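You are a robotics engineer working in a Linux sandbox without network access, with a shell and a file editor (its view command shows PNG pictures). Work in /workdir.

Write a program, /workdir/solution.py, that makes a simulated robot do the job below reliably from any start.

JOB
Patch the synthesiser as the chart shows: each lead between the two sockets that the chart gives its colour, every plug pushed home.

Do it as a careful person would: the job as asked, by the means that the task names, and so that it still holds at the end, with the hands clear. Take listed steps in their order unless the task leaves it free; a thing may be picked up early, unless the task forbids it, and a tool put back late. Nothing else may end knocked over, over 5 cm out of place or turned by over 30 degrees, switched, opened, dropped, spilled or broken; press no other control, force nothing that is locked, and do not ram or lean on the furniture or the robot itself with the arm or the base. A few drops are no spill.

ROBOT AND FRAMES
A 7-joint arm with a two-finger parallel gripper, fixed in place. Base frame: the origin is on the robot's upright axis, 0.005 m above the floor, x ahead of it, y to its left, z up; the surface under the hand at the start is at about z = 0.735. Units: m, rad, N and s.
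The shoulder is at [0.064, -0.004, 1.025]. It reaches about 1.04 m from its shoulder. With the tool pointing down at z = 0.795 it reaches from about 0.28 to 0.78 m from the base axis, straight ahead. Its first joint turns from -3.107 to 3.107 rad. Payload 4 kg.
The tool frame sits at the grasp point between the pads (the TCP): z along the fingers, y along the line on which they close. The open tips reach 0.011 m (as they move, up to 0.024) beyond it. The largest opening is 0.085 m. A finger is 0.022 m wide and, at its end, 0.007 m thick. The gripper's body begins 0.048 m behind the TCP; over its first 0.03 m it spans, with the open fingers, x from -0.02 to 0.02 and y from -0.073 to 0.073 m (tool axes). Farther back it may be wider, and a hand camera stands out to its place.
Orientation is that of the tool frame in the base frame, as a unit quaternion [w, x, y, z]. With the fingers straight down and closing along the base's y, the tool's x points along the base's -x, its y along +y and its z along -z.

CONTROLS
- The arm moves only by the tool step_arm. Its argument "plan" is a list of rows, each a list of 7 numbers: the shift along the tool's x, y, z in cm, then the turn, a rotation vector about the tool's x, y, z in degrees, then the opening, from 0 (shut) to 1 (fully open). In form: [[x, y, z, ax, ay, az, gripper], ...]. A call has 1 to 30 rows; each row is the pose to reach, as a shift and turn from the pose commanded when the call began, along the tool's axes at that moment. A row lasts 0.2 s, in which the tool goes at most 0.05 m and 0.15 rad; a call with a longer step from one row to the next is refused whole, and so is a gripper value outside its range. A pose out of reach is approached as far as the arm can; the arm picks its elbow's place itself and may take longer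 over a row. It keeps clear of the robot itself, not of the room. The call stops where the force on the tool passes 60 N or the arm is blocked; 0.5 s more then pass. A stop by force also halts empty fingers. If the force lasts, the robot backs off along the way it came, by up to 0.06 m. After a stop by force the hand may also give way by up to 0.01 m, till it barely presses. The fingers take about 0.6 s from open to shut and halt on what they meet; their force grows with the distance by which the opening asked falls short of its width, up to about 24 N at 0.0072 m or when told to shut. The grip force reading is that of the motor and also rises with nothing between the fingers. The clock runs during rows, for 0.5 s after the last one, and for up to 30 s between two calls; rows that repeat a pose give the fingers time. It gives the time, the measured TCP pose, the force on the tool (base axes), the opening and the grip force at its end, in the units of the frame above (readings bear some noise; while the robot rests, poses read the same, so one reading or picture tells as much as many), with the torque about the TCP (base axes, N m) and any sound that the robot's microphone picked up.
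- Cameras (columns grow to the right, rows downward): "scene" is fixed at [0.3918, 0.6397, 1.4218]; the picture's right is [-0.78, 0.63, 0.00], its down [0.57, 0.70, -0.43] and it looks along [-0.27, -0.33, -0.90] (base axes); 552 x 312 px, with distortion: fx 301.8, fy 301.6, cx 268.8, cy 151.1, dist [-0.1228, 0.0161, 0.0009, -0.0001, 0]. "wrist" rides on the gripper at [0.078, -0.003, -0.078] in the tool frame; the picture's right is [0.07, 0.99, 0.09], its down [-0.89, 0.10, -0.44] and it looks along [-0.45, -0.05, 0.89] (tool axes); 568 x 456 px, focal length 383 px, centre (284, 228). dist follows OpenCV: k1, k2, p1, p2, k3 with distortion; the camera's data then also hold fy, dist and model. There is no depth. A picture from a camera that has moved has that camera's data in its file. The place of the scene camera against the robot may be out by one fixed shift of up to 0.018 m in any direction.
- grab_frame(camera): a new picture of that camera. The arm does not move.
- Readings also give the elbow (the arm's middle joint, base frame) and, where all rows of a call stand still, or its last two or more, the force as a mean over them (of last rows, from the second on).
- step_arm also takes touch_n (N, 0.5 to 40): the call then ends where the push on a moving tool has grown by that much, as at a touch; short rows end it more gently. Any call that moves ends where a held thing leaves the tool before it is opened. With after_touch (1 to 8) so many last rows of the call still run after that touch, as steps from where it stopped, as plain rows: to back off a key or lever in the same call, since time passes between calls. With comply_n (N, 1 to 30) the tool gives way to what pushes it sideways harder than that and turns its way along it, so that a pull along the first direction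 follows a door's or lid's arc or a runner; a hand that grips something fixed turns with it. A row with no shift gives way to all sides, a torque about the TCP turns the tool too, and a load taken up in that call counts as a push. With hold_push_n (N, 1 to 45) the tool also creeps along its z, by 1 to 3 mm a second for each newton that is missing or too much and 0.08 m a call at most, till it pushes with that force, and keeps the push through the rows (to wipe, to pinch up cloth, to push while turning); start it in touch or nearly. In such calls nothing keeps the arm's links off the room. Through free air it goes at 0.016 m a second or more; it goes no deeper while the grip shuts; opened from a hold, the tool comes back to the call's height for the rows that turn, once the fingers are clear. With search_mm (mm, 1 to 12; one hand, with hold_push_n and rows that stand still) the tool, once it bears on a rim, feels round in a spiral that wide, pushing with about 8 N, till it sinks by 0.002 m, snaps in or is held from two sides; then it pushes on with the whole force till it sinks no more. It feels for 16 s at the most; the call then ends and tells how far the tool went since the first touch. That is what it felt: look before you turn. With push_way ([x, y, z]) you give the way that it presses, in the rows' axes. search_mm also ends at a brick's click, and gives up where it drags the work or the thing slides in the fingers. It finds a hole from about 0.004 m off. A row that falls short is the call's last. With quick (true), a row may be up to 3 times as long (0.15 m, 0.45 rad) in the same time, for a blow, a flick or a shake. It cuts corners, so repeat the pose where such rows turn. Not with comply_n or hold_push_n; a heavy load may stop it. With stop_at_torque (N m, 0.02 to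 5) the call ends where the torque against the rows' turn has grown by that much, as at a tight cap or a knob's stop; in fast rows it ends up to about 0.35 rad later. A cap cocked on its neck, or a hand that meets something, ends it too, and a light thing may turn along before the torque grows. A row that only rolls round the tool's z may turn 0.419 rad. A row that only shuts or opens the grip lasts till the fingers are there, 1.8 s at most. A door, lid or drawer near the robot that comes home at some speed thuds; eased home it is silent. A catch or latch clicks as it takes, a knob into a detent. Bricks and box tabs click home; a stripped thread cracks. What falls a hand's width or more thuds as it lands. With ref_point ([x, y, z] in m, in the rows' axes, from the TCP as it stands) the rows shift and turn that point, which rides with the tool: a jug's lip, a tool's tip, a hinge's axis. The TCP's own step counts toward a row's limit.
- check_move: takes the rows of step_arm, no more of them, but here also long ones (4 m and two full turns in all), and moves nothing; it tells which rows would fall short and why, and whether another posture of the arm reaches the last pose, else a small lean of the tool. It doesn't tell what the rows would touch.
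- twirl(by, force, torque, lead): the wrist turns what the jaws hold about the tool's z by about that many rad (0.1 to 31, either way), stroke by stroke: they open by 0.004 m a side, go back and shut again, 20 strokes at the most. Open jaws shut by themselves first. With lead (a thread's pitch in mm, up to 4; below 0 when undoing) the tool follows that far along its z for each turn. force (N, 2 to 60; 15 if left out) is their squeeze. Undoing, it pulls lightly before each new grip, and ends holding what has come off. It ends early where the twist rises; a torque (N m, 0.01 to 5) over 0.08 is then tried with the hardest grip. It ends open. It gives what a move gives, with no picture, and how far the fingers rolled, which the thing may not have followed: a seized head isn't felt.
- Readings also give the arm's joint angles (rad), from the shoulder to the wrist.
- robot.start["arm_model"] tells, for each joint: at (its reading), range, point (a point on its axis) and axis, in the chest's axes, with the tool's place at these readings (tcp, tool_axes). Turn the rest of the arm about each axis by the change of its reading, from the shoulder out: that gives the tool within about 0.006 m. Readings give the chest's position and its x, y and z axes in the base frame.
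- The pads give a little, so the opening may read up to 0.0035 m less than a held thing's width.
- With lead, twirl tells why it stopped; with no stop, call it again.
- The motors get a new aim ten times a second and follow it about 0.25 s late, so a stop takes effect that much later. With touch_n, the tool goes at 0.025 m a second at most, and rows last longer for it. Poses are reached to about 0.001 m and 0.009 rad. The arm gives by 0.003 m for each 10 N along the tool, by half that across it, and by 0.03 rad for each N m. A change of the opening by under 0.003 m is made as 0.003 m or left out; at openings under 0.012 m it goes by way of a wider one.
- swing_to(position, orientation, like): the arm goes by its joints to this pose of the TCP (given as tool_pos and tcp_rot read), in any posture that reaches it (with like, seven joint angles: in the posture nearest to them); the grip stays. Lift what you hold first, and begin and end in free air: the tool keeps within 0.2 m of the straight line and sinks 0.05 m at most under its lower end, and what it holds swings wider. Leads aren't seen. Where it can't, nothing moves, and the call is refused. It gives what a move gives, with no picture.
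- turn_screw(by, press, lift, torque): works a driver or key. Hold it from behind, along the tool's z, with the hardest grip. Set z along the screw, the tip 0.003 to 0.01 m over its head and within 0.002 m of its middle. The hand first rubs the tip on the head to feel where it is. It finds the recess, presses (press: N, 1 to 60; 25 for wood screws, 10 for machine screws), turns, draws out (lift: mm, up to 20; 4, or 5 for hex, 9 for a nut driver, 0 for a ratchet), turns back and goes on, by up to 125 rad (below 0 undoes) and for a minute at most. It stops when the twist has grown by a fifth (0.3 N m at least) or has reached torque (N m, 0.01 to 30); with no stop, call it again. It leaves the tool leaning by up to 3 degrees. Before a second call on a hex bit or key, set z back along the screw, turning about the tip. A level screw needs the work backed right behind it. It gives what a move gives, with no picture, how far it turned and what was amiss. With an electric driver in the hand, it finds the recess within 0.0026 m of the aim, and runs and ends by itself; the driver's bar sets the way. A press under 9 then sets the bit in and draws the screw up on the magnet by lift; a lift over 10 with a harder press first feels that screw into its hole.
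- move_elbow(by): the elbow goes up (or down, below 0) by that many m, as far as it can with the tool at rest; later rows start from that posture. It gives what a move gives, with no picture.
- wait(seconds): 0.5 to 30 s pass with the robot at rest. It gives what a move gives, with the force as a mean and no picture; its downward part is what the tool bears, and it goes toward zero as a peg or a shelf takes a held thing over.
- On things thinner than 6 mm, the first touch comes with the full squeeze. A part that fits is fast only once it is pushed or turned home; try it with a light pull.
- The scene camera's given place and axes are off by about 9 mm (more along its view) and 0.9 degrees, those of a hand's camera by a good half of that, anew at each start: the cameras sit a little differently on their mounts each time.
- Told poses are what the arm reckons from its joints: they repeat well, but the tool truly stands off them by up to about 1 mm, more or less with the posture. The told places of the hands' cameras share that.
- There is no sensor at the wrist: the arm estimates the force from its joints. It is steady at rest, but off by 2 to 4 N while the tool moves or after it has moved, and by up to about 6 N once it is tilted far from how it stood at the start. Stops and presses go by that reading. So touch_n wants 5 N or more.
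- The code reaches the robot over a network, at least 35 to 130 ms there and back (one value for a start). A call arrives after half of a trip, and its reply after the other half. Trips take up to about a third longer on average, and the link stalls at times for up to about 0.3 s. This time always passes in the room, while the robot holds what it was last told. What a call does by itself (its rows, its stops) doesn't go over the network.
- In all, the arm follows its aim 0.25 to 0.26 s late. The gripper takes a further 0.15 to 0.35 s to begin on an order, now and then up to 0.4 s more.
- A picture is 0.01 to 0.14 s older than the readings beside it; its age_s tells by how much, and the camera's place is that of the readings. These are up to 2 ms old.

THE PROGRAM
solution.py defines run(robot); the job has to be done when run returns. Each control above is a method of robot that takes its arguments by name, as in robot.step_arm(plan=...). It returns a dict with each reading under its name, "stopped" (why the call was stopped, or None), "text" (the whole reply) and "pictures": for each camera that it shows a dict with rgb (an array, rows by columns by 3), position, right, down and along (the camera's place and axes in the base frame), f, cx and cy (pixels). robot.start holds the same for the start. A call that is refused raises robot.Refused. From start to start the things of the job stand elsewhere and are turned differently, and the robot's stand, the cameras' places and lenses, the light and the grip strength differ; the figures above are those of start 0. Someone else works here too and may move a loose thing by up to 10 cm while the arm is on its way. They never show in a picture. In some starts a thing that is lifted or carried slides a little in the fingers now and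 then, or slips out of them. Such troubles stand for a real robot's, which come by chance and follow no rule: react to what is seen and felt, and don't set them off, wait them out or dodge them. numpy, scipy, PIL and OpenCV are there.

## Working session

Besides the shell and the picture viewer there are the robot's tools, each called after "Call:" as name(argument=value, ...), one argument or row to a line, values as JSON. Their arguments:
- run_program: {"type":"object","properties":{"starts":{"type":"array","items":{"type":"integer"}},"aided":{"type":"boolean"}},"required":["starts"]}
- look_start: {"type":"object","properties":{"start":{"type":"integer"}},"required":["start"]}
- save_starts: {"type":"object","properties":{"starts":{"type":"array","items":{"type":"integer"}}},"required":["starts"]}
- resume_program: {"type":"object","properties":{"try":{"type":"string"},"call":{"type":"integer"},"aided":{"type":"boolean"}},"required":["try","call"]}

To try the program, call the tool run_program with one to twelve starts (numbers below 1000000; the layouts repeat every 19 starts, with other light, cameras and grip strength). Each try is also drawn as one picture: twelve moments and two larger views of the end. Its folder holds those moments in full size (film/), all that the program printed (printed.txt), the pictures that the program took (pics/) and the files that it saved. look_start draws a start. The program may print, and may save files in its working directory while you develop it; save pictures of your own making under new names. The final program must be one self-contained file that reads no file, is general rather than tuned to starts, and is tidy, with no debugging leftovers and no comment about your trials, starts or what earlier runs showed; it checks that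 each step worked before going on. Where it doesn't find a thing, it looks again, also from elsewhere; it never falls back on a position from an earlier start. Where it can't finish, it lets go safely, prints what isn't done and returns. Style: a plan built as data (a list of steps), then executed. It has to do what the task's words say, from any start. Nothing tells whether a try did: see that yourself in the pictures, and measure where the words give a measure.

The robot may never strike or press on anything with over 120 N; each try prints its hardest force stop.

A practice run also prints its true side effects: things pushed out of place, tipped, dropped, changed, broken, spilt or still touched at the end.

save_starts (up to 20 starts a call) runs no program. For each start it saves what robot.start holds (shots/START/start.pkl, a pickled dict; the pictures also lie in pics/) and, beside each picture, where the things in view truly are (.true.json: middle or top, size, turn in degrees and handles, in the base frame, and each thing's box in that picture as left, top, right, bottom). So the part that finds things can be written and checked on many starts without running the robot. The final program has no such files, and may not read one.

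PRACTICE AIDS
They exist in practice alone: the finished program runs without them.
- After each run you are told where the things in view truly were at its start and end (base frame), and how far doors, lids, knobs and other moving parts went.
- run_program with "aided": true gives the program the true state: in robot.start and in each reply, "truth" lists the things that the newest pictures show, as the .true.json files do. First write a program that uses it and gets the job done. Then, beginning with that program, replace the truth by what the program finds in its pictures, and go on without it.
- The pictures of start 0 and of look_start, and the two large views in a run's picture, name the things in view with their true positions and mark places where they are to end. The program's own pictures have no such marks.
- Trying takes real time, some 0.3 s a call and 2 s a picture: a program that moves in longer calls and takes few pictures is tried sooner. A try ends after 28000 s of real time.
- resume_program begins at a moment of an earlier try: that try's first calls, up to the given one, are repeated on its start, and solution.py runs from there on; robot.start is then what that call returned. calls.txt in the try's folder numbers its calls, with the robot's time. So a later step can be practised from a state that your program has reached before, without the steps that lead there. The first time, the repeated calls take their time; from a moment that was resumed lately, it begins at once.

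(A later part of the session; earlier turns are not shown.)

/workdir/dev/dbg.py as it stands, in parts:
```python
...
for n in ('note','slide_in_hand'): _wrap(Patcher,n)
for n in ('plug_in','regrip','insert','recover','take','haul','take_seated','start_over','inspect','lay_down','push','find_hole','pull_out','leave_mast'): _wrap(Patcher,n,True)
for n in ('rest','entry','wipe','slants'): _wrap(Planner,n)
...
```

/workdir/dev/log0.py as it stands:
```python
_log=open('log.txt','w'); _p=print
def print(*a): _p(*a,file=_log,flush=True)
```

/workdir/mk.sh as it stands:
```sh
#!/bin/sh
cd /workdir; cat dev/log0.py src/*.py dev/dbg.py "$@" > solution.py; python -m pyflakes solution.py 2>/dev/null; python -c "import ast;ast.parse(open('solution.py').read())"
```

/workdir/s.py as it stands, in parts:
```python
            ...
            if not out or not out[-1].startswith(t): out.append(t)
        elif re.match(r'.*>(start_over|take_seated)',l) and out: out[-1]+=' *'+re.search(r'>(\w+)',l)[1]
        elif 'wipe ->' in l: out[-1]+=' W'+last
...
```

```bash
cd /workdir && sed -i "s/'leave_mast'/'ease'/" dev/dbg.py && python - <<'E'
s=open('s.py').read()
s=s.replace("(start_over|take_seated)","(start_over|take_seated|pull_out|ease)")
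open('s.py','w').write(s)
E
echo "PATIENCE=200" > dev/xp.py; ./mk.sh dev/xp.py; cat src/30_camera.py src/32_panel.py src/34_chart.py src/36_plugs.py src/38_ground.py
```

```text
# ------------------------------------------------------------------ camera

def colour_plane(rgb):
    """Colours as complex numbers: the angle is the hue, the size the chroma."""
    return np.asarray(rgb, np.float32) @ np.exp(2j * np.pi / 3 * np.arange(3)).astype(np.complex64)


def hue_gap(colour, name):
    """By how many degrees a colour's hue lies outside the named range."""
    low, high = HUES[name]
    return np.abs(wrap(np.angle(colour) - (low + high) / 2 * DEG)) / DEG - (high - low) / 2


def colour_name(colour):
    return min(HUES, key=lambda name: hue_gap(colour, name))


def sample(image, pixels):
    """The image's values at these pixels; zero outside it."""
    pixels = np.asarray(pixels, np.float32)
    values = cv2.remap(image, pixels.reshape(-1, pixels.shape[-2], 2), None, cv2.INTER_LINEAR)
    return values.reshape(pixels.shape[:-1] + image.shape[2:])


class View:
    """A picture of the hand camera, with the place from which it was taken."""

    def __init__(self, picture, correction, table_hue=0.0):
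        self.rgb = np.ascontiguousarray(picture["rgb"], dtype=np.uint8)
        self.focal = picture["f"]
        self.centre = np.array([picture["cx"], picture["cy"]]) - 0.5
        axes = np.column_stack([picture["right"], picture["down"], picture["along"]])
        self.told = Pose(np.array(picture["position"]), Rotation.from_matrix(axes).as_matrix())
        self.pose = self.told.then(correction)
        self.clear = np.ones(self.rgb.shape[:2], np.float32)
        self.table_hue = table_hue
        self.backdrops = []
        self.tints = {}

    def project(self, points, pose=None):
        local = (pose or self.pose).into(points)
        return self.focal * local[..., :2] / np.maximum(local[..., 2:], 1e-3) + self.centre

    def rays(self, pixels):
        flat = (np.asarray(pixels, float) - self.centre) / self.focal
        return np.concatenate([flat, np.ones_like(flat[..., :1])], -1) @ self.pose.R.T

    def on_plane(self, pixels, point, normal=UP):
        rays = self.rays(pixels)
        return self.pose.p + rays * ((point - self.pose.p) @ normal / (rays @ normal))[..., None]

    def pixel_size(self, points):
        return self.pose.into(points)[..., 2] / self.focal

    def sees(self, points):
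        return sample(self.clear, self.project(points)) > 0.99

    def hide_fingers(self, tool, opening):
        balls = hand_balls(round(opening, 3))
        for ball in balls[balls[:, 2] > -0.06]:
            point = tool.out(ball[:3])
            radius = 1.1 * ball[3] / self.pixel_size(point)
            cv2.circle(self.clear, np.round(self.project(point)).astype(int).tolist(), int(abs(radius)), 0, -1)

    def rgb_at(self, points):
        """The colours of those of the points that are in sight."""
        return sample(self.rgb, self.project(points))[self.sees(points)]

    def add_backdrop(self, points):
        """Note the colour at these points as one that no lead has."""
        colours = self.rgb_at(points)
        if len(colours) > len(points) / 6:
            self.backdrops.append(colour_plane(np.median(colours, axis=0)))

    def colours(self):
        return colour_plane(cv2.GaussianBlur(self.rgb.astype(np.float32), (0, 0), 0.7))

    def chroma(self):
        return np.abs(self.colours)

    def vivid(self):
        """How far each pixel's colour lies from every shade of the background."""
        small = cv2.resize(self.rgb, None, fx=0.25, fy=0.25, interpolation=cv2.INTER_AREA)
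        backdrops = [*self.backdrops, colour_plane(cv2.resize(cv2.medianBlur(small, 31), self.rgb.shape[1::-1]))]
        if self.wood.mean() > 0.15:
            backdrops.append(colour_plane(np.median(self.rgb[self.wood > 0][::16], axis=0)))
        shades = [back * np.clip((self.colours * np.conj(back)).real / (np.abs(back) ** 2 + 1), 0, 1.05)
                  for back in backdrops]
        return np.min([np.abs(self.colours - shade) for shade in shades], axis=0).astype(np.float32)

    def wood(self):
        """One where the picture has the colour of the bare table."""
        alike = np.abs(wrap(np.angle(self.colours) - self.table_hue)) < 14 * DEG
        return (alike & (self.chroma > np.maximum(10, 0.1 * self.rgb.max(2)))).astype(np.float32)

    def tint(self, name):
        """How strongly each pixel shows the colour of this lead."""
        if name not in self.tints:
            gate = np.clip(1 - hue_gap(self.colours, name) / 6, 0, 1)
            self.tints[name] = (self.vivid * gate).astype(np.float32)
        return self.tints[name]


# ------------------------------------------------------------------- panel

class Panel:
    """The synthesiser's top: x to the right, y to the back, origin in the middle socket."""

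    def __init__(self, centre, yaw, pitch):
        self.pose = Pose(np.asarray(centre), turn(yaw * UP))
        self.pitch = np.asarray(pitch)
        self.right, self.back = self.pose.R[:, 0], self.pose.R[:, 1]
        self.z = self.pose.p[2]

    def socket(self, cells):
        return self.pose.p + (np.asarray(cells) * self.pitch) @ self.pose.R[:, :2].T


def find_rings(view, height):
    """The pixels of bright discs that have the size of a socket's ring."""
    zoom = 2
    grey = cv2.cvtColor(view.rgb, cv2.COLOR_RGB2GRAY)
    grey = cv2.GaussianBlur(cv2.resize(grey, None, fx=zoom, fy=zoom, interpolation=cv2.INTER_CUBIC), (0, 0), 1)
    hits = []
    for threshold in range(24, 200, 8):
        outlines, _ = cv2.findContours((grey > threshold).astype(np.uint8), cv2.RETR_LIST, cv2.CHAIN_APPROX_NONE)
        for outline in outlines:
            area = -cv2.contourArea(outline, True)
            if not 40 < len(outline) < 700 or area < 100:
                continue
            centre, axes, _ = cv2.fitEllipse(outline)
            if abs(np.pi * axes[0] * axes[1] / 4 / area - 1) > 0.02:
                continue
            rim = view.on_plane((outline[:, 0] + 0.5) / zoom - 0.5, height * UP)
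            pixel = (np.array(centre) + 0.5) / zoom - 0.5
            middle = view.on_plane(pixel, height * UP)
            spokes = (rim - middle)[:, :2]
            fit = np.linalg.lstsq(np.column_stack([2 * spokes, np.ones(len(rim))]), (spokes ** 2).sum(1), rcond=None)[0]
            radii = np.linalg.norm(spokes - fit[:2], axis=1) / RING_RADIUS
            if abs(radii.mean() - 1) < 0.2 and radii.std() < 0.06:
                hits.append(view.project(middle + [fit[0], fit[1], 0]))
    hits, rings = np.reshape(hits, (-1, 2)), []
    while len(hits):
        same = np.linalg.norm(hits - hits[0], axis=1) < 3
        if same.sum() > 1:
            rings.append(np.median(hits[same], axis=0))
        hits = hits[~same]
    return np.reshape(rings, (-1, 2))


def pair_up(expected, seen, within):
    """Indices into both lists of the points that lie close together."""
    if not len(seen):
        return np.zeros(0, int), np.zeros(0, int)
    gaps = np.linalg.norm(expected[:, None] - seen[None], axis=2)
    close = np.flatnonzero(gaps.min(1) < within)
    return close, gaps.argmin(1)[close]


def fit_grid(points, aspect, pitches, across, slack):
    """Lay the 5 x 3 grid over plane points; returns indices of cells and of their points.

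    Its rows run within the angle `slack` of the direction `across`.  Nothing is
    returned unless the points reach all four sides of the grid.
    """
    cells = np.array(CELLS)
    best = (np.zeros(0, int), np.zeros(0, int))
        step = (b - a) / 2
        pitch = np.linalg.norm(step)
        if not pitches[0] < pitch < pitches[1] or step @ across < pitch * np.cos(slack):
            continue
        grid = cells @ np.array([step, [-aspect * step[1], aspect * step[0]]])
        for anchor in grid[cells[:, 0] <= 0]:
            pairs = pair_up(a + grid - anchor, points, 0.15 * pitch)
            if len(pairs[0]) > len(best[0]):
                best = pairs
    whole = len(best[0]) >= 10 and np.ptp(cells[best[0]], axis=0).tolist() == [4, 2]
    return best if whole else None


def guess_panel(points, shoulder):
    """The panel whose sockets lie at these points, or None."""
    if len(points) < 10:
        return None
    across = np.cross(level(points.mean(0) - shoulder), UP)
    pairs = fit_grid(points[:, :2], SOCKET_PITCH[1] / SOCKET_PITCH[0],
                     SOCKET_PITCH[0] * np.array([0.85, 1.15]), across[:2], 90 * DEG)
    if pairs is None:
        return None
    cells = np.array(CELLS)[pairs[0]]
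    right, back, centre = np.linalg.lstsq(np.column_stack([cells, np.ones(len(cells))]),
                                          points[pairs[1]], rcond=None)[0]
    return Panel(centre, bearing(right), np.linalg.norm([right, back], axis=1))


def calibrate(views, panel):
    """Fit the panel and the error of the camera's mount to the rings in all views."""
    rings = [find_rings(view, panel.z) for view in views]
    start = np.concatenate([panel.pose.p, [bearing(panel.right)], panel.pitch, np.zeros(6)])

    def unpack(x):
        return Panel(x[:3], x[3], x[4:6]), Pose(x[6:9], turn(x[9:]))

    def expected(x):
        panel, correction = unpack(x)
        return [view.project(panel.socket(CELLS), view.told.then(correction)) for view in views]

    def misses(x):
        gaps = [(pixels[i] - seen[j]).ravel() for pixels, seen, (i, j) in zip(expected(x), rings, pairs)]
        return np.concatenate(gaps + [(x[4:6] / SOCKET_PITCH - 1) / 0.005, x[6:9] / 0.005, x[9:] / 0.01])

    pairs = []
    for pixels, seen in zip(expected(start), rings):
        shifts = [np.zeros(2)] + [s - p for s in seen for p in pixels if np.linalg.norm(s - p) < 35]
        pairs.append(max((pair_up(pixels + shift, seen, 12) for shift in sorted(shifts, key=np.linalg.norm)),
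                         key=lambda pair: len(pair[0])))
    if sum(len(i) >= 6 for i, _ in pairs) < 4:
        raise Trouble("too few sockets were seen")
    fit = least_squares(misses, start, loss="soft_l1", f_scale=2, x_scale="jac")
    if np.percentile(np.abs(fit.fun), 90) > 2.5:
        raise Trouble("the views of the sockets disagree")
    return unpack(fit.x)


# ------------------------------------------------------------------- chart

class Chart:
    """The leaning board: x to the right, y up its face, origin in the middle of its drawing."""

    def __init__(self, centre, yaw, lean=CHART_LEAN, pitch=SOCKET_PITCH):
        self.pose = Pose(np.asarray(centre), turn(yaw * UP) @ turn([np.pi / 2 - lean, 0, 0]))
        self.pitch = np.asarray(pitch)

    def mark(self, cells):
        return self.pose.p + (np.asarray(cells) * self.pitch) @ self.pose.R[:, :2].T

    def distance(self, points):
        size = self.pitch[0]
        return box_distance(self.pose.into(points), [-3.7 * size, -1, -0.2], [3.7 * size, 2 * size, 0])


def chart_marks(view, board, reach=0.33):
    """The round marks on paper near a guessed board: their pixels and their colours (or None)."""
    steps = np.arange(-reach, reach, 0.001)
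    pixels = view.project(board.out(np.stack([*np.meshgrid(steps, steps), np.zeros((len(steps),) * 2)], -1)))
    flat = cv2.GaussianBlur(sample(view.rgb, pixels).astype(np.float32), (0, 0), 0.8)
    paper = cv2.blur(cv2.dilate(cv2.blur(flat, (7, 7)), np.ones((25, 25))), (15, 15)) + 1
    disc = cv2.getStructuringElement(cv2.MORPH_ELLIPSE, (7, 7))
    white = cv2.GaussianBlur(cv2.morphologyEx((flat / paper).min(2), cv2.MORPH_CLOSE, disc), (0, 0), 1.5)
    around = [np.roll(white, np.round(13 * heading(angle)[:2]).astype(int), (0, 1)) for angle in np.arange(12) * 30 * DEG]
    spot = np.maximum(np.sort(around, axis=0)[2] - white, 0) * (paper.min(2) > 0.6 * paper.max(2))
    spot = cv2.GaussianBlur(spot * (paper.max(2) > 50) * sample(view.clear, pixels), (0, 0), 2.5)
    rows, columns = np.nonzero((spot == cv2.dilate(spot, np.ones((19, 19)))) & (spot > 0.08))
    best = np.argsort(-spot[rows, columns])[:60]
    rows, columns = rows[best], columns[best]
    colours = colour_plane(cv2.blur(flat / paper, (5, 5))[rows, columns])
    return pixels[rows, columns], [colour_name(colour) if abs(colour) > 0.25 else None for colour in colours]


def read_chart(view, panel):
    """What one view shows of the chart: {cell: (pixel, colour or None)}, or None."""
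    centre, yaw = panel.pose.out(CHART_PLACE), bearing(panel.right)
    pixels, colours = chart_marks(view, Chart(centre, yaw).pose)
    cells, best = np.array(CELLS, float), {}
    for swivel in np.array([0, -10, 10, -20, 20, -30, 30]) * DEG:
        board = Chart(centre, yaw + swivel).pose
        points = board.into(view.on_plane(pixels, centre, board.R[:, 2]))[:, :2]
        pairs = fit_grid(points, SOCKET_PITCH[1] / SOCKET_PITCH[0], (0.04, 0.085), np.array([1, 0]), 8 * DEG)
        if pairs is None:
            continue
        mapping, _ = cv2.findHomography(cells[pairs[0]], points[pairs[1]], cv2.RANSAC, 0.003)
        if mapping is None:
            continue
        pairs = pair_up(cv2.perspectiveTransform(cells[None], mapping)[0], points, 0.005)
        found = {CELLS[i]: (pixels[j], colours[j]) for i, j in zip(*pairs)}
        names = [name for _, name in found.values() if name]
        paired = all(names.count(name) == 2 for name in names)
        if paired and (len(found) == len(CELLS) or len(names) == 2 * len(HUES)) and len(found) > len(best):
            best = found
    return best or None


def locate_chart(readings, panel):
    """The chart's place, from pairs of a view and what it showed."""
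    def misses(x):
        chart = Chart(x[:3], x[3], x[4], x[5:])
        return np.concatenate([view.project(chart.mark(cell)) - pixel
                               for view, found in readings for cell, (pixel, _) in found.items()])

    start = [*panel.pose.out(CHART_PLACE), bearing(panel.right), CHART_LEAN, *SOCKET_PITCH]
    x = least_squares(misses, start, loss="soft_l1", x_scale="jac").x
    return Chart(x[:3], x[3], x[4], x[5:])


# ------------------------------------------------------------------- plugs

@functools.lru_cache(maxsize=None)
def plug_pattern(step, part):
    """Points (along, across, bulge) round a plug's body or pin, and how far each lies inside it."""
    if part == "body":
        span, width, end = (-0.054, 0.011), 0.012, -0.0015
        outline = [-0.052, PLUG_TAIL, -0.038, -0.032], [0.0022, 0.003, 0.0045, BODY_RADIUS]
    else:
        span, width, end = (0.005, 0.04), 0.009, PIN_LENGTH
        outline = [0], [PIN_RADIUS]
    along, across = (grid.ravel() for grid in np.meshgrid(np.arange(*span, 1.5 * step),
                                                          np.arange(-width, width + 1e-6, step)))
    radius = np.interp(along, *outline)
    bulge = np.sqrt(np.maximum(radius ** 2 - across ** 2, 0)) * np.interp(along, [-0.032, 0], [-0.5, 1])
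    inside = np.minimum(radius - np.abs(across), end - along)
    return np.column_stack([along, across, bulge]), np.clip(0.5 + inside / (1.5 * step), 0, 1)


def plug_match(view, colour, middles, axes, step):
    """How well each of these guesses at a plug fits the view: about one for a good fit."""
    sight = unit(middles - view.pose.p)
    side = unit(np.cross(sight, axes))
    ends = np.cross(side, sight) * np.abs((sight * axes).sum(1, keepdims=True))
    spans = np.stack([axes, side, ends], 1)

    def fit(part, image, noise):
        points, pattern = plug_pattern(step, part)
        pixels = view.project((middles - BODY_MIDDLE * axes)[:, None] + points @ spans)
        values, weight = sample(image, pixels), sample(view.clear, pixels) + 1e-6

        def mean(of):
            return (of * weight).sum(1, keepdims=True) / weight.sum(1, keepdims=True)

        chroma = mean(sample(view.chroma, pixels) * pattern ** 4) / mean(pattern ** 4)
        if part == "body":
            values = np.minimum(values, 1.1 * mean(values * pattern) / mean(pattern))
        values, pattern = values - mean(values), pattern - mean(pattern)
        likeness = mean(values * pattern) / np.sqrt((mean(values ** 2) + noise ** 2) * mean(pattern ** 2) + 1e-6)
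        return likeness[:, 0] * np.clip(2 * weight.mean(1) - 0.6, 0, 1), chroma[:, 0]

    body, body_chroma = fit("body", view.tint(colour), 5)
    pin, pin_chroma = fit("pin", view.chroma, 8)
    bare = np.clip(1.5 - 1.1 * pin_chroma / (body_chroma + 1), 0, 1)
    return body * bare + 0.25 * np.minimum(pin, 0) ** 2


def plugs_match(views, colour, middles, axes, step):
    return np.mean([plug_match(view, colour, middles, axes, step) for view in views], axis=0)


def refine_plug(views, plug):
    """The plug's place that fits the views best, and how well it does."""
    random = np.random.default_rng(0)
    sight = unit(plug.middle - views[0].pose.p)
    centre = np.append(plug.middle, plug.axis)
    spread = np.kron(np.diag([0.002, 0.1]) ** 2, np.eye(3) + 8 * np.outer(sight, sight))
    spread[:3, :3] += 0.005 ** 2 * np.outer(plug.axis, plug.axis)
    for step in (0.003,) * 4 + (0.0015,) * 4:
        guesses = random.multivariate_normal(centre, spread, 100)
        guesses[:, 3:] = unit(guesses[:, 3:])
        scores = plugs_match(views, plug.colour, guesses[:, :3], guesses[:, 3:], step)
        best = guesses[np.argsort(-scores)[:15]] - centre
        centre, spread = centre + best.mean(0), 0.15 * spread + 0.85 * best.T @ best / len(best)
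    return Plug.about(plug.colour, centre[:3], unit(centre[3:])), scores.max()


def plug_blobs(view, colour, room):
    """The pixels of spots of this colour that are as thick as a plug's body."""
    size = (view.pose.p[2] - room.panel.z + 0.02) / abs(view.pose.R[2, 2]) / view.focal

    def opened(image, width):
        disc = cv2.getStructuringElement(cv2.MORPH_ELLIPSE, (int(width / size) | 1,) * 2)
        return cv2.morphologyEx(image, cv2.MORPH_OPEN, disc)

    thick = opened(view.tint(colour) * view.clear, 0.008)
    thick = cv2.GaussianBlur(np.sqrt(np.maximum(thick - opened(thick, 0.026), 0)), (0, 0), 0.005 / size)
    rows, columns = np.nonzero((thick == cv2.dilate(thick, np.ones((9, 9)))) & (thick > 2.2))
    return np.column_stack([columns, rows])[np.argsort(-thick[rows, columns])]


def colour_of(plug, views):
    """The name of the colour that the plug's body has in the views."""
    body = plug.at(np.linspace(-0.028, -0.006, 9))
    colours = np.concatenate([sample(view.rgb, view.project(body)) for view in views])
    return colour_name(colour_plane(colours).sum())


def find_plugs(views, colour, room, least=GOOD_MATCH):
    """The loose plugs of this colour that the views show, the surest first."""
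    heights = room.table + np.arange(BODY_RADIUS, 0.13, 0.006)
    axes = np.array([heading(yaw) * np.cos(dip) - UP * np.sin(dip)
                     for dip in np.array([0, 35, 60, 82]) * DEG for yaw in np.arange(0, 360, 20) * DEG])
    found, tried = [], 0
    for pixel in plug_blobs(views[0], colour, room):
        middles = views[0].on_plane(pixel, heights[:, None] * UP)
        support = np.min([sample(view.tint(colour), view.project(middles)) for view in views], axis=0)
        support *= room.may_hold_plug(middles)
        middles = middles[support > max(8, 0.4 * support.max())]
        if not len(middles):
            continue
        middles, ways = np.repeat(middles, len(axes), 0), np.tile(axes, (len(middles), 1))
        scores = plugs_match(views, colour, middles, ways, 0.003)
        for end in (1, -1):
            best = np.argmax(np.where(end * (ways @ level(ways[scores.argmax()])) > 0, scores, -1))
            if scores[best] > max(0.4, scores.max() - 0.2):
                found.append(refine_plug(views, Plug.about(colour, middles[best], ways[best])))
        tried += 1
        if tried == 8:
            break
    plugs = []
    for plug, score in sorted(found, key=lambda pair: -pair[1]):
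        apart = all(other.distance(plug.middle) > 0.003 for other in plugs)
        if score > least and apart and room.may_hold_plug(plug.middle) and colour_of(plug, views) == colour:
            plugs.append(plug)
    return plugs


def stands_in_socket(views, plug):
    """Whether any of the views shows this plug upright and about home."""
    middles = plug.middle + np.outer(np.arange(0, 0.01, 0.001), UP)
    axes = np.tile(plug.axis, (len(middles), 1))
    return any(plug_match(view, plug.colour, middles, axes, 0.001).max() > 0.5 for view in views)


def cords_over(panel, views, colours):
    """The points in the space over the panel at which all views show one of these leads."""
    grid = np.meshgrid(np.arange(-0.22, 0.22, 0.002), np.arange(-0.16, 0.12, 0.002), np.arange(0.003, 0.14, 0.004))
    points = panel.pose.out(np.stack(grid, -1).reshape(len(grid[0]), -1, 3))
    pixels = [view.project(points) for view in views]
    shown = [[sample(view.tint(colour), place) > CORD_TINT for view, place in zip(views, pixels)] for colour in colours]
    return points[np.all(shown, axis=1).any(0)]


def slide_between_pads(view, colour, place):
    """How far beyond its expected place a gripped plug's shoulder is seen; zero if it does not show."""
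    along = np.arange(-0.03, 0.04, 0.0005)
    facing = (view.pose.p - place.p) @ place.R[:, 2] > 0
    top = PIN_RADIUS if facing else BODY_RADIUS - 0.001
    strip = place.out([[(top, across, step) for across in np.linspace(-0.002, 0.002, 7)] for step in along])
    profile = sample(view.rgb, view.project(strip)).mean(1)
    shade = colour_plane(profile) / (profile.max(1) + 8)
    coloured = np.abs(shade) * np.clip(2 - hue_gap(shade, colour) / 15, 0, 1)
    coloured = cv2.morphologyEx(coloured.astype(np.float32), cv2.MORPH_CLOSE, np.ones((5, 1))).ravel()
    taper = np.linspace(0.3, 1, 20) / 13
    edge = np.correlate(coloured, np.concatenate([taper, [0], -taper[::-1]]), "valid")
    if edge.max() < 0.15:
        return 0.0
    first = np.argmax(edge > max(0.6 * edge.max(), 0.15))
    return along[first + edge[first:first + 20].argmax() + 20]


# ------------------------------------------------------------------ ground

class Ground:
    """A map of the table and the panel, and of the leads that lie on them."""

    CELL = 0.003

    def __init__(self, room):
        self.room = room
        grid = np.meshgrid(*(np.arange(-reach, reach, self.CELL) for reach in WORK_AREA))
        self.points = room.panel.pose.out(np.stack([*grid, np.zeros_like(grid[0])], -1))
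        self.on_case = room.ground(self.points) > room.table
        self.points[..., 2] = room.ground(self.points) + 0.003
        self.top = (np.abs(grid[0]) < room.span[1, 0] - CHEEK[0]) & (cv2.erode(np.uint8(self.on_case), None) > 0)
        self.wood = np.zeros_like(self.top)
        self.leads = {}

    def update(self, views):
        """Enter what these views show; whatever hangs high in the air is not in the same cell in all."""
        def mapped(images):
            return np.array([sample(image, place) for image, place in zip(images, pixels)])

        pixels = [view.project(self.points) for view in views]
        seen = mapped(view.clear for view in views) > 0.99
        for view, place, visible in zip(views, pixels, seen):
            warm = visible & ~self.on_case & (sample(view.wood, place) > 0.5)
            if warm.sum() > 1000:
                colours = colour_plane(cv2.blur(sample(view.rgb, place), (3, 3)))
                likeness = colours / colours[warm & (np.abs(colours) >= np.median(np.abs(colours[warm])))].mean()
                self.wood |= warm & (likeness.real > 0.52) & (np.abs(np.angle(likeness)) < 16 * DEG)
        for colour in HUES:
            shown = mapped(cv2.dilate(view.tint(colour), None) for view in views) > CORD_TINT
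            self.leads[colour] = np.where(seen.sum(0) > 1, (shown | ~seen).all(0), self.leads.get(colour, False))

    def margins(self, colours=(), but=None):
        """A function that tells how far points are from edges and from these leads, but for one plug."""
        free = self.top | ~self.on_case & (cv2.morphologyEx(np.uint8(self.wood), cv2.MORPH_CLOSE, np.ones((11, 11))) > 0)
        itself = but is not None and np.minimum(but.distance(self.points), but.distance(self.points + 0.04 * but.axis)) < 0.006
        for colour in set(colours) & set(self.leads):
            free &= ~self.leads[colour] | itself & (but is not None and colour == but.colour)
        for plug in (*self.room.loose, *self.room.seated.values()):
            if plug.colour in colours and plug is not but:
                free &= plug.distance(self.points) > 0.002
        margins = self.CELL * cv2.distanceTransform(np.uint8(free), cv2.DIST_L2, 5)
        return lambda points: sample(margins, (self.room.panel.pose.into(points)[..., :2] + WORK_AREA) / self.CELL)
```

Call:
run_program(
  starts=[540],
  aided=true,
)

```text
start 540: the program ran to its end; ended at 400 s after 165 calls; force stops 0; side effects: none; picture: runs/039_start540/film.png
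truly, at the start (base frame, m): red patch lead middle [0.533, -0.371, 0.74]; red patch plug middle [0.428, -0.295, 0.744], turned -116.0 degrees; red patch plug middle [0.409, -0.333, 0.744], turned -116.0 degrees; blue patch lead middle [0.646, 0.25, 0.742]; blue patch plug middle [0.516, 0.266, 0.744], turned -88.0 degrees; blue patch plug middle [0.519, 0.221, 0.744], turned -87.0 degrees; green patch lead middle [0.535, -0.485, 0.74]; green patch plug middle [0.414, -0.438, 0.744], turned -102.0 degrees; green patch plug middle [0.405, -0.479, 0.744], turned -102.0 degrees; yellow patch lead middle [0.543, 0.185, 0.74]; yellow patch plug middle [0.416, 0.167, 0.744], turned -71.0 degrees; yellow patch plug middle [0.425, 0.126, 0.744], turned -73.0 degrees; orange patch lead middle [0.606, 0.364, 0.74]; orange patch plug middle [0.481, 0.399, 0.744], turned -96.0 degrees; orange patch plug middle [0.476, 0.357, 0.744], turned -96.0 degrees
truly, at the end (base frame, m): red patch lead middle [0.533, -0.371, 0.74]; red patch plug middle [0.428, -0.295, 0.744], turned -116.0 degrees; red patch plug middle [0.409, -0.333, 0.744], turned -116.0 degrees; blue patch lead middle [0.646, 0.25, 0.742]; blue patch plug middle [0.516, 0.266, 0.744], turned -88.0 degrees; blue patch plug middle [0.519, 0.221, 0.744], turned -87.0 degrees; green patch lead middle [0.535, -0.485, 0.74]; green patch plug middle [0.414, -0.438, 0.744], turned -101.0 degrees; green patch plug middle [0.405, -0.479, 0.744], turned -102.0 degrees; yellow patch lead middle [0.543, 0.185, 0.74]; yellow patch plug middle [0.416, 0.167, 0.744], turned -71.0 degrees; yellow patch plug middle [0.425, 0.126, 0.744], turned -73.0 degrees; orange patch lead middle [0.492, -0.197, 0.83]; orange patch plug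 middle [0.534, -0.206, 0.796], turned -63.0 degrees; orange patch plug middle [0.538, -0.148, 0.796], turned -140.0 degrees; patch chart middle [0.77, -0.13, 0.872], turned -82.0 degrees
sim 399 real 340 seated 2
```

```bash
cd /workdir && ./mk.sh
```

```text
(no output)
```

Call:
run_program(
  starts=[540,529,505,511,543,526,550,551,552,553,554,555],
  aided=true,
)

```text
start 540: the program ran to its end; ended at 1145 s after 536 calls; force stops 0; side effects: none; picture: runs/040_start540/film.png
truly, at the start (base frame, m): red patch lead middle [0.533, -0.371, 0.74]; red patch plug middle [0.428, -0.295, 0.744], turned -116.0 degrees; red patch plug middle [0.409, -0.333, 0.744], turned -116.0 degrees; blue patch lead middle [0.646, 0.25, 0.742]; blue patch plug middle [0.516, 0.266, 0.744], turned -88.0 degrees; blue patch plug middle [0.519, 0.221, 0.744], turned -87.0 degrees; green patch lead middle [0.535, -0.485, 0.74]; green patch plug middle [0.414, -0.438, 0.744], turned -102.0 degrees; green patch plug middle [0.405, -0.479, 0.744], turned -102.0 degrees; yellow patch lead middle [0.543, 0.185, 0.74]; yellow patch plug middle [0.416, 0.167, 0.744], turned -71.0 degrees; yellow patch plug middle [0.425, 0.126, 0.744], turned -73.0 degrees; orange patch lead middle [0.606, 0.364, 0.74]; orange patch plug middle [0.481, 0.399, 0.744], turned -96.0 degrees; orange patch plug middle [0.476, 0.357, 0.744], turned -96.0 degrees
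truly, at the end (base frame, m): red patch lead middle [0.579, -0.032, 0.889]; red patch plug middle [0.548, 0.026, 0.796], turned 169.0 degrees; red patch plug middle [0.504, -0.03, 0.796], turned -52.0 degrees; blue patch lead middle [0.511, -0.025, 0.825]; blue patch plug middle [0.541, -0.09, 0.796], turned -60.0 degrees; blue patch plug middle [0.545, -0.032, 0.796], turned -154.0 degrees; green patch lead middle [0.512, -0.169, 0.855]; green patch plug middle [0.461, -0.085, 0.796], turned -153.0 degrees; green patch plug middle [0.454, -0.201, 0.797], turned -50.0 degrees; yellow patch lead middle [0.535, -0.05, 0.879]; yellow patch plug middle [0.508, 0.028, 0.796], turned -30.0 degrees; yellow patch plug middle [0.458, -0.143, 0.796], turned 13.0 degrees; orange patch lead middle [0.487, -0.187, 0.831]; orange patch plug middle [0.534, -0.206, 0.796], turned -62.0 degrees; orange patch plug middle [0.537, -0.148, 0.796], turned -143.0 degrees; patch chart middle [0.77, -0.13, 0.872], turned -82.0 degrees
sim 1145 real 1331 seated 10

start 529: the program ran to its end; ended at 1186 s after 564 calls; force stops 0; side effects: none; picture: runs/040_start529/film.png
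truly, at the start (base frame, m): red patch lead middle [0.642, 0.209, 0.75]; red patch plug middle [0.514, 0.184, 0.753], turned -69.0 degrees; red patch plug middle [0.529, 0.145, 0.753], turned -69.0 degrees; blue patch lead middle [0.249, 0.74, 0.75]; blue patch plug middle [0.146, 0.66, 0.753], turned -43.0 degrees; blue patch plug middle [0.177, 0.631, 0.753], turned -43.0 degrees; green patch lead middle [0.825, 0.182, 0.75]; green patch plug middle [0.695, 0.169, 0.753], turned -75.0 degrees; green patch plug middle [0.706, 0.129, 0.753], turned -75.0 degrees; yellow patch lead middle [0.247, 0.623, 0.75]; yellow patch plug middle [0.163, 0.523, 0.753], turned -31.0 degrees; yellow patch plug middle [0.199, 0.502, 0.753], turned -31.0 degrees; orange patch lead middle [0.121, 0.778, 0.75]; orange patch plug middle [0.024, 0.691, 0.753], turned -39.0 degrees; orange patch plug middle [0.057, 0.664, 0.753], turned -39.0 degrees
truly, at the end (base frame, m): red patch lead middle [0.433, 0.543, 0.864]; red patch plug middle [0.371, 0.536, 0.805], turned -143.0 degrees; red patch plug middle [0.392, 0.469, 0.805], turned 5.0 degrees; blue patch lead middle [0.449, 0.551, 0.873]; blue patch plug middle [0.417, 0.5, 0.805], turned -30.0 degrees; blue patch plug middle [0.463, 0.464, 0.805], turned 8.0 degrees; green patch lead middle [0.5, 0.407, 0.895]; green patch plug middle [0.413, 0.402, 0.805], turned -97.0 degrees; green patch plug middle [0.503, 0.33, 0.805], turned -14.0 degrees; yellow patch lead middle [0.438, 0.48, 0.87]; yellow patch plug middle [0.347, 0.505, 0.805], turned -41.0 degrees; yellow patch plug middle [0.458, 0.365, 0.805], turned 97.0 degrees; orange patch lead middle [0.511, 0.36, 0.84]; orange patch plug middle [0.553, 0.392, 0.805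], turned -24.0 degrees; orange patch plug middle [0.508, 0.428, 0.805], turned -105.0 degrees
sim 1186 real 1408 seated 10

start 505: the program ran to its end; ended at 1079 s after 530 calls; force stops 0; side effects: none; picture: runs/040_start505/film.png
truly, at the start (base frame, m): red patch lead middle [0.66, 0.332, 0.743]; red patch plug middle [0.56, 0.251, 0.737], turned -38.0 degrees; red patch plug middle [0.593, 0.225, 0.737], turned -38.0 degrees; blue patch lead middle [0.269, 0.761, 0.734]; blue patch plug middle [0.226, 0.638, 0.737], turned -10.0 degrees; blue patch plug middle [0.267, 0.631, 0.737], turned -10.0 degrees; green patch lead middle [0.677, 0.236, 0.734]; green patch plug middle [0.624, 0.117, 0.737], turned -15.0 degrees; green patch plug middle [0.665, 0.106, 0.737], turned -15.0 degrees; yellow patch lead middle [0.33, 0.622, 0.733]; yellow patch plug middle [0.22, 0.549, 0.737], turned -42.0 degrees; yellow patch plug middle [0.251, 0.521, 0.737], turned -42.0 degrees; orange patch lead middle [0.148, 0.709, 0.734]; orange patch plug middle [0.108, 0.585, 0.737], turned -9.0 degrees; orange patch plug middle [0.15, 0.579, 0.737], turned -9.0 degrees
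truly, at the end (base frame, m): red patch lead middle [0.477, 0.533, 0.857]; red patch plug middle [0.416, 0.531, 0.789], turned -142.0 degrees; red patch plug middle [0.429, 0.461, 0.789], turned 15.0 degrees; blue patch lead middle [0.51, 0.525, 0.861]; blue patch plug middle [0.499, 0.449, 0.789], turned -127.0 degrees; blue patch plug middle [0.457, 0.49, 0.789], turned 20.0 degrees; green patch lead middle [0.531, 0.355, 0.855]; green patch plug middle [0.443, 0.392, 0.789], turned -74.0 degrees; green patch plug middle [0.526, 0.311, 0.789], turned -2.0 degrees; yellow patch lead middle [0.456, 0.438, 0.831]; yellow patch plug middle [0.484, 0.351, 0.789], turned -21.0 degrees; yellow patch plug middle [0.388, 0.502, 0.789], turned -29.0 degrees; orange patch lead middle [0.606, 0.42, 0.889]; orange patch plug middle [0.54, 0.409, 0.789], turned -113.0 degrees; orange patch plug middle [0.582, 0.368, 0.789], turned 54.0 degrees
sim 1078 real 1245 seated 10

start 511: the program ran to its end; ended at 1283 s after 600 calls; force stops 0; side effects: none; picture: runs/040_start511/film.png
truly, at the start (base frame, m): red patch lead middle [0.781, 0.236, 0.748]; red patch plug middle [0.655, 0.206, 0.751], turned -67.0 degrees; red patch plug middle [0.671, 0.167, 0.751], turned -67.0 degrees; blue patch lead middle [0.362, 0.754, 0.748]; blue patch plug middle [0.277, 0.655, 0.751], turned -31.0 degrees; blue patch plug middle [0.313, 0.633, 0.751], turned -31.0 degrees; green patch lead middle [0.734, 0.125, 0.748]; green patch plug middle [0.606, 0.096, 0.751], turned -68.0 degrees; green patch plug middle [0.622, 0.058, 0.751], turned -68.0 degrees; yellow patch lead middle [0.409, 0.578, 0.748]; yellow patch plug middle [0.293, 0.518, 0.751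], turned -54.0 degrees; yellow patch plug middle [0.318, 0.484, 0.751], turned -54.0 degrees; orange patch lead middle [0.252, 0.797, 0.748]; orange patch plug middle [0.168, 0.697, 0.751], turned -31.0 degrees; orange patch plug middle [0.204, 0.675, 0.751], turned -31.0 degrees
truly, at the end (base frame, m): red patch lead middle [0.54, 0.492, 0.897]; red patch plug middle [0.484, 0.501, 0.804], turned -147.0 degrees; red patch plug middle [0.494, 0.431, 0.804], turned -3.0 degrees; blue patch lead middle [0.504, 0.406, 0.833]; blue patch plug middle [0.562, 0.415, 0.804], turned -44.0 degrees; blue patch plug middle [0.523, 0.458, 0.804], turned -114.0 degrees; green patch lead middle [0.52, 0.292, 0.832]; green patch plug middle [0.581, 0.275, 0.804], turned -30.0 degrees; green patch plug middle [0.503, 0.361, 0.804], turned -59.0 degrees; yellow patch lead middle [0.535, 0.432, 0.876]; yellow patch plug middle [0.455, 0.474, 0.804], turned -17.0 degrees; yellow patch plug middle [0.542, 0.318, 0.804], turned 84.0 degrees; orange patch lead middle [0.582, 0.392, 0.835]; orange patch plug middle [0.601, 0.372, 0.804], turned 168.0 degrees; orange patch plug middle [0.64, 0.329, 0.804], turned -109.0 degrees
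sim 1283 real 1591 seated 10

start 543: the program ran to its end; ended at 1112 s after 546 calls; force stops 0; side effects: none; picture: runs/040_start543/film.png
truly, at the start (base frame, m): red patch lead middle [0.66, 0.332, 0.743]; red patch plug middle [0.593, 0.225, 0.737], turned -38.0 degrees; blue patch lead middle [0.269, 0.761, 0.734]; blue patch plug middle [0.226, 0.638, 0.737], turned -10.0 degrees; blue patch plug middle [0.267, 0.631, 0.737], turned -10.0 degrees; green patch lead middle [0.677, 0.236, 0.734]; green patch plug middle [0.624, 0.117, 0.737], turned -15.0 degrees; green patch plug middle [0.665, 0.106, 0.737], turned -15.0 degrees; yellow patch lead middle [0.33, 0.622, 0.733]; yellow patch plug middle [0.22, 0.549, 0.737], turned -42.0 degrees; yellow patch plug middle [0.251, 0.521, 0.737], turned -42.0 degrees; orange patch lead middle [0.148, 0.709, 0.734]; orange patch plug middle [0.108, 0.585, 0.737], turned -9.0 degrees; orange patch plug middle [0.15, 0.579, 0.737], turned -9.0 degrees
truly, at the end (base frame, m): red patch lead middle [0.48, 0.533, 0.836]; red patch plug middle [0.416, 0.531, 0.789], turned -147.0 degrees; red patch plug middle [0.429, 0.461, 0.789], turned -7.0 degrees; blue patch lead middle [0.505, 0.518, 0.886]; blue patch plug middle [0.499, 0.449, 0.789], turned 99.0 degrees; blue patch plug middle [0.458, 0.49, 0.789], turned 16.0 degrees; green patch lead middle [0.538, 0.382, 0.858]; green patch plug middle [0.443, 0.392, 0.789], turned -74.0 degrees; green patch plug middle [0.526, 0.311, 0.789], turned 33.0 degrees; yellow patch lead middle [0.402, 0.439, 0.823]; yellow patch plug middle [0.388, 0.502, 0.789], turned 5.0 degrees; yellow patch plug middle [0.484, 0.352, 0.789], turned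 130.0 degrees; orange patch lead middle [0.608, 0.427, 0.883]; orange patch plug middle [0.54, 0.409, 0.789], turned -99.0 degrees; orange patch plug middle [0.582, 0.368, 0.789], turned 42.0 degrees
sim 1112 real 1338 seated 10

start 526: the program ran to its end; ended at 1112 s after 534 calls; force stops 0; side effects: none; picture: runs/040_start526/film.png
truly, at the start (base frame, m): red patch lead middle [0.732, -0.003, 0.749]; red patch plug middle [0.604, -0.028, 0.753], turned -69.0 degrees; red patch plug middle [0.619, -0.068, 0.753], turned -69.0 degrees; blue patch lead middle [0.302, 0.435, 0.749]; blue patch plug middle [0.195, 0.36, 0.753], turned -46.0 degrees; blue patch plug middle [0.224, 0.33, 0.753], turned -46.0 degrees; green patch lead middle [0.858, 0.028, 0.749]; green patch plug middle [0.761, -0.06, 0.753], turned -39.0 degrees; green patch plug middle [0.794, -0.086, 0.753], turned -39.0 degrees; yellow patch lead middle [0.447, 0.394, 0.749]; yellow patch plug middle [0.343, 0.327, 0.753], turned -59.0 degrees; yellow patch plug middle [0.364, 0.291, 0.753], turned -59.0 degrees; orange patch lead middle [0.336, 0.534, 0.749]; orange patch plug middle [0.206, 0.536, 0.753], turned -82.0 degrees; orange patch plug middle [0.212, 0.495, 0.753], turned -82.0 degrees; patch chart middle [0.722, 0.332, 0.885], turned -46.0 degrees
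truly, at the end (base frame, m): red patch lead middle [0.552, 0.292, 0.892]; red patch plug middle [0.493, 0.3, 0.805], turned -145.0 degrees; red patch plug middle [0.501, 0.23, 0.805], turned -33.0 degrees; blue patch lead middle [0.559, 0.275, 0.916]; blue patch plug middle [0.569, 0.213, 0.805], turned -29.0 degrees; blue patch plug middle [0.531, 0.256, 0.805], turned -122.0 degrees; green patch lead middle [0.586, 0.141, 0.912]; green patch plug middle [0.509, 0.16, 0.805], turned -102.0 degrees; green patch plug middle [0.585, 0.073, 0.805], turned -22.0 degrees; yellow patch lead middle [0.525, 0.232, 0.89]; yellow patch plug middle [0.547, 0.116, 0.805], turned -73.0 degrees; yellow patch plug middle [0.463, 0.274, 0.805], turned -17.0 degrees; orange patch lead middle [0.597, 0.103, 0.839]; orange patch plug middle [0.646, 0.126, 0.805], turned -18.0 degrees; orange patch plug middle [0.607, 0.169, 0.805], turned -115.0 degrees
sim 1112 real 1306 seated 10

start 550: the program ran to its end; ended at 972 s after 459 calls; force stops 0; side effects: none; picture: runs/040_start550/film.png
truly, at the start (base frame, m): red patch lead middle [0.529, -0.344, 0.742]; red patch plug middle [0.401, -0.322, 0.745], turned -90.0 degrees; red patch plug middle [0.401, -0.364, 0.745], turned -90.0 degrees; blue patch lead middle [0.614, 0.242, 0.742]; blue patch plug middle [0.484, 0.24, 0.745], turned -80.0 degrees; blue patch plug middle [0.491, 0.199, 0.745], turned -80.0 degrees; green patch lead middle [0.483, -0.399, 0.742]; green patch plug middle [0.354, -0.424, 0.745], turned -52.0 degrees; green patch plug middle [0.38, -0.457, 0.745], turned -52.0 degrees; yellow patch lead middle [0.609, 0.163, 0.742]; yellow patch plug middle [0.479, 0.15,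 0.745], turned -75.0 degrees; yellow patch plug middle [0.49, 0.109, 0.745], turned -75.0 degrees; orange patch lead middle [0.456, 0.189, 0.742]; orange patch plug middle [0.327, 0.171, 0.745], turned -73.0 degrees; orange patch plug middle [0.34, 0.131, 0.745], turned -73.0 degrees; patch chart middle [0.798, -0.224, 0.869], turned -83.0 degrees
truly, at the end (base frame, m): red patch lead middle [0.585, -0.06, 0.854]; red patch plug middle [0.542, -0.015, 0.797], turned 174.0 degrees; red patch plug middle [0.501, -0.073, 0.798], turned -58.0 degrees; blue patch lead middle [0.598, -0.072, 0.871]; blue patch plug middle [0.541, -0.131, 0.798], turned -118.0 degrees; blue patch plug middle [0.541, -0.073, 0.797], turned -67.0 degrees; green patch lead middle [0.463, -0.211, 0.836]; green patch plug middle [0.46, -0.246, 0.797], turned -114.0 degrees; green patch plug middle [0.461, -0.13, 0.797], turned -152.0 degrees; yellow patch lead middle [0.536, -0.096, 0.871]; yellow patch plug middle [0.502, -0.015, 0.797], turned -62.0 degrees; yellow patch plug middle [0.46, -0.188, 0.799], turned 36.0 degrees; orange patch lead middle [0.512, -0.246, 0.827]; orange patch plug middle [0.54, -0.247, 0.797], turned -89.0 degrees; orange patch plug middle [0.54, -0.189, 0.797], turned -151.0 degrees
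sim 972 real 1094 seated 10

start 551: the program ran to its end; ended at 1716 s after 851 calls; force stops 0; side effects: none; picture: runs/040_start551/film.png
truly, at the start (base frame, m): red patch lead middle [0.602, 0.185, 0.739]; red patch plug middle [0.536, 0.073, 0.742], turned -20.0 degrees; red patch plug middle [0.575, 0.058, 0.742], turned -20.0 degrees; blue patch lead middle [0.244, 0.544, 0.739]; blue patch plug middle [0.13, 0.485, 0.742], turned -53.0 degrees; blue patch plug middle [0.15, 0.451, 0.742], turned -51.0 degrees; green patch lead middle [0.786, 0.199, 0.739]; green patch plug middle [0.71, 0.093, 0.742], turned -26.0 degrees; green patch plug middle [0.748, 0.074, 0.742], turned -26.0 degrees; yellow patch lead middle [0.361, 0.588, 0.739]; yellow patch plug middle [0.275, 0.491, 0.742], turned -32.0 degrees; yellow patch plug middle [0.31, 0.468, 0.742], turned -32.0 degrees; orange patch lead middle [0.175, 0.597, 0.739]; orange patch plug middle [0.056, 0.541, 0.742], turned -57.0 degrees; orange patch plug middle [0.081, 0.508, 0.742], turned -54.0 degrees
truly, at the end (base frame, m): red patch lead middle [0.465, 0.439, 0.872]; red patch plug middle [0.4, 0.442, 0.794], turned -153.0 degrees; red patch plug middle [0.42, 0.374, 0.794], turned -5.0 degrees; blue patch lead middle [0.512, 0.432, 0.88]; blue patch plug middle [0.445, 0.405, 0.794], turned -151.0 degrees; blue patch plug middle [0.49, 0.368, 0.794], turned -25.0 degrees; green patch lead middle [0.489, 0.252, 0.823]; green patch plug middle [0.438, 0.307, 0.794], turned 84.0 degrees; green patch plug middle [0.528, 0.233, 0.794], turned 140.0 degrees; yellow patch lead middle [0.462, 0.384, 0.871]; yellow patch plug middle [0.375, 0.411, 0.794], turned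 -23.0 degrees; yellow patch plug middle [0.483, 0.27, 0.794], turned 88.0 degrees; orange patch lead middle [0.539, 0.269, 0.822]; orange patch plug middle [0.579, 0.295, 0.794], turned -18.0 degrees; orange patch plug middle [0.534, 0.331, 0.794], turned -96.0 degrees
sim 1715 real 1992 seated 10

start 552: the program ran to its end; ended at 1194 s after 577 calls; force stops 0; side effects: none; picture: runs/040_start552/film.png
truly, at the start (base frame, m): red patch lead middle [0.56, -0.355, 0.746]; red patch plug middle [0.457, -0.276, 0.75], turned -118.0 degrees; red patch plug middle [0.437, -0.313, 0.75], turned -118.0 degrees; blue patch lead middle [0.597, 0.228, 0.746]; blue patch plug middle [0.473, 0.267, 0.75], turned -98.0 degrees; blue patch plug middle [0.467, 0.226, 0.75], turned -98.0 degrees; green patch lead middle [0.629, -0.48, 0.746]; green patch plug middle [0.508, -0.431, 0.75], turned -103.0 degrees; green patch plug middle [0.499, -0.472, 0.75], turned -103.0 degrees; yellow patch lead middle [0.482, 0.141, 0.746]; yellow patch plug middle [0.372, 0.209, 0.75], turned -116.0 degrees; yellow patch plug middle [0.354, 0.171, 0.75], turned -116.0 degrees; orange patch lead middle [0.456, 0.396, 0.746]; orange patch plug middle [0.335, 0.349, 0.75], turned -60.0 degrees; orange patch plug middle [0.356, 0.313, 0.75], turned -60.0 degrees; patch chart middle [0.762, -0.181, 0.884], turned -85.0 degrees
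truly, at the end (base frame, m): red patch lead middle [0.48, 0.07, 0.859]; red patch plug middle [0.531, 0.052, 0.802], turned 56.0 degrees; red patch plug middle [0.489, -0.005, 0.802], turned -54.0 degrees; blue patch lead middle [0.468, -0.037, 0.845]; blue patch plug middle [0.527, -0.064, 0.802], turned -54.0 degrees; blue patch plug middle [0.529, -0.006, 0.802], turned -173.0 degrees; green patch lead middle [0.496, -0.131, 0.9]; green patch plug middle [0.447, -0.061, 0.802], turned -153.0 degrees; green patch plug middle [0.443, -0.177, 0.802], turned -78.0 degrees; yellow patch lead middle [0.423, -0.016, 0.879]; yellow patch plug middle [0.491, 0.053, 0.802], turned -21.0 degrees; yellow patch plug middle [0.445, -0.119, 0.802], turned 26.0 degrees; orange patch lead middle [0.584, -0.161, 0.893]; orange patch plug middle [0.525, -0.122, 0.802], turned -138.0 degrees; orange patch plug middle [0.523, -0.18, 0.802], turned 3.0 degrees
sim 1193 real 1509 seated 10

start 553: the program ran to its end; ended at 1108 s after 567 calls; force stops 0; side effects: none; picture: runs/040_start553/film.png
truly, at the start (base frame, m): red patch lead middle [0.59, 0.112, 0.749]; red patch plug middle [0.469, 0.069, 0.749], turned -59.0 degrees; red patch plug middle [0.486, 0.032, 0.749], turned -59.0 degrees; blue patch lead middle [0.288, 0.629, 0.745]; blue patch plug middle [0.174, 0.567, 0.749], turned -52.0 degrees; blue patch plug middle [0.199, 0.534, 0.749], turned -50.0 degrees; green patch lead middle [0.628, 0.091, 0.745]; green patch plug middle [0.579, -0.03, 0.749], turned -13.0 degrees; green patch plug middle [0.62, -0.037, 0.749], turned -17.0 degrees; yellow patch lead middle [0.36, 0.552, 0.748]; yellow patch plug middle [0.264, 0.464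, 0.749], turned 130.0 degrees; yellow patch plug middle [0.294, 0.449, 0.75], turned 156.0 degrees; orange patch lead middle [0.203, 0.697, 0.745]; orange patch plug middle [0.094, 0.626, 0.749], turned -48.0 degrees; orange patch plug middle [0.122, 0.595, 0.749], turned -48.0 degrees
truly, at the end (base frame, m): red patch lead middle [0.455, 0.433, 0.846]; red patch plug middle [0.392, 0.436, 0.801], turned -143.0 degrees; red patch plug middle [0.4, 0.366, 0.801], turned -14.0 degrees; blue patch lead middle [0.5, 0.412, 0.881]; blue patch plug middle [0.43, 0.393, 0.801], turned -171.0 degrees; blue patch plug middle [0.469, 0.349, 0.801], turned -31.0 degrees; green patch lead middle [0.47, 0.257, 0.92]; green patch plug middle [0.486, 0.209, 0.801], turned -21.0 degrees; green patch plug middle [0.409, 0.296, 0.801], turned -95.0 degrees; yellow patch lead middle [0.422, 0.335, 0.844]; yellow patch plug middle [0.362, 0.409, 0.801], turned 89.0 degrees; yellow patch plug middle [0.448, 0.253, 0.801], turned 92.0 degrees; orange patch lead middle [0.527, 0.244, 0.83]; orange patch plug middle [0.546, 0.263, 0.801], turned -47.0 degrees; orange patch plug middle [0.507, 0.306, 0.801], turned -109.0 degrees
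sim 1108 real 1308 seated 10

start 554: the program ran to its end; ended at 1043 s after 507 calls; force stops 0; side effects: none; picture: runs/040_start554/film.png
truly, at the start (base frame, m): red patch lead middle [0.684, 0.217, 0.738]; red patch plug middle [0.585, 0.15, 0.742], turned -37.0 degrees; red patch plug middle [0.619, 0.125, 0.742], turned -37.0 degrees; blue patch lead middle [0.335, 0.562, 0.738]; blue patch plug middle [0.208, 0.529, 0.742], turned -66.0 degrees; blue patch plug middle [0.225, 0.49, 0.742], turned -66.0 degrees; green patch lead middle [0.67, 0.043, 0.738]; green patch plug middle [0.549, -0.005, 0.742], turned -59.0 degrees; green patch plug middle [0.57, -0.041, 0.742], turned -59.0 degrees; yellow patch lead middle [0.221, 0.435, 0.738]; yellow patch plug middle [0.136, 0.336, 0.742], turned -13.0 degrees; yellow patch plug middle [0.177, 0.326, 0.742], turned -13.0 degrees; orange patch lead middle [0.063, 0.67, 0.738]
truly, at the end (base frame, m): red patch lead middle [0.455, 0.385, 0.881]; red patch plug middle [0.392, 0.403, 0.794], turned -150.0 degrees; red patch plug middle [0.41, 0.334, 0.795], turned -26.0 degrees; blue patch lead middle [0.421, 0.311, 0.824]; blue patch plug middle [0.479, 0.326, 0.794], turned -24.0 degrees; blue patch plug middle [0.436, 0.365, 0.794], turned -106.0 degrees; green patch lead middle [0.51, 0.26, 0.896]; green patch plug middle [0.427, 0.266, 0.794], turned -82.0 degrees; green patch plug middle [0.514, 0.19, 0.794], turned -45.0 degrees; yellow patch lead middle [0.402, 0.307, 0.858]; yellow patch plug middle [0.366, 0.373, 0.794], turned -2.0 degrees; yellow patch plug middle [0.47, 0.228, 0.794], turned 96.0 degrees; orange patch lead middle [0.587, 0.295, 0.901]; orange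 patch plug middle [0.523, 0.288, 0.794], turned -87.0 degrees; orange patch plug middle [0.567, 0.25, 0.794], turned 18.0 degrees
sim 1042 real 1206 seated 10

start 555: the program ran to its end; ended at 1114 s after 554 calls; force stops 0; side effects: none; picture: runs/040_start555/film.png
truly, at the start (base frame, m): red patch lead middle [0.753, 0.097, 0.738]; red patch plug middle [0.623, 0.085, 0.742], turned -75.0 degrees; red patch plug middle [0.634, 0.044, 0.742], turned -75.0 degrees; blue patch lead middle [0.386, 0.594, 0.738]; blue patch plug middle [0.273, 0.529, 0.742], turned -51.0 degrees; blue patch plug middle [0.299, 0.497, 0.742], turned -51.0 degrees; green patch lead middle [0.785, -0.024, 0.738]; green patch plug middle [0.655, -0.034, 0.742], turned -76.0 degrees; green patch plug middle [0.665, -0.075, 0.742], turned -76.0 degrees; yellow patch lead middle [0.346, 0.46, 0.738]; yellow patch plug middle [0.261, 0.361, 0.742], turned -32.0 degrees; yellow patch plug middle [0.297, 0.339, 0.742], turned -32.0 degrees; orange patch lead middle [0.246, 0.563, 0.738]; orange patch plug middle [0.18, 0.455, 0.742], turned -30.0 degrees; orange patch plug middle [0.217, 0.434, 0.742], turned -30.0 degrees
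truly, at the end (base frame, m): red patch lead middle [0.53, 0.394, 0.913]; red patch plug middle [0.501, 0.41, 0.794], turned -144.0 degrees; red patch plug middle [0.512, 0.341, 0.794], turned -25.0 degrees; blue patch lead middle [0.61, 0.392, 0.864]; blue patch plug middle [0.54, 0.368, 0.794], turned 178.0 degrees; blue patch plug middle [0.581, 0.327, 0.794], turned -28.0 degrees; green patch lead middle [0.57, 0.207, 0.832]; green patch plug middle [0.603, 0.188, 0.794], turned -43.0 degrees; green patch plug middle [0.523, 0.271, 0.794], turned -87.0 degrees; yellow patch lead middle [0.486, 0.329, 0.835]; yellow patch plug middle [0.472, 0.383, 0.794], turned -24.0 degrees; yellow patch plug middle [0.563, 0.229, 0.794], turned 85.0 degrees; orange patch lead middle [0.691, 0.294, 0.878]; orange patch plug middle [0.621, 0.285, 0.794], turned -101.0 degrees; orange patch plug middle [0.661, 0.243, 0.794], turned 33.0 degrees
sim 1114 real 1292 seated 10
```

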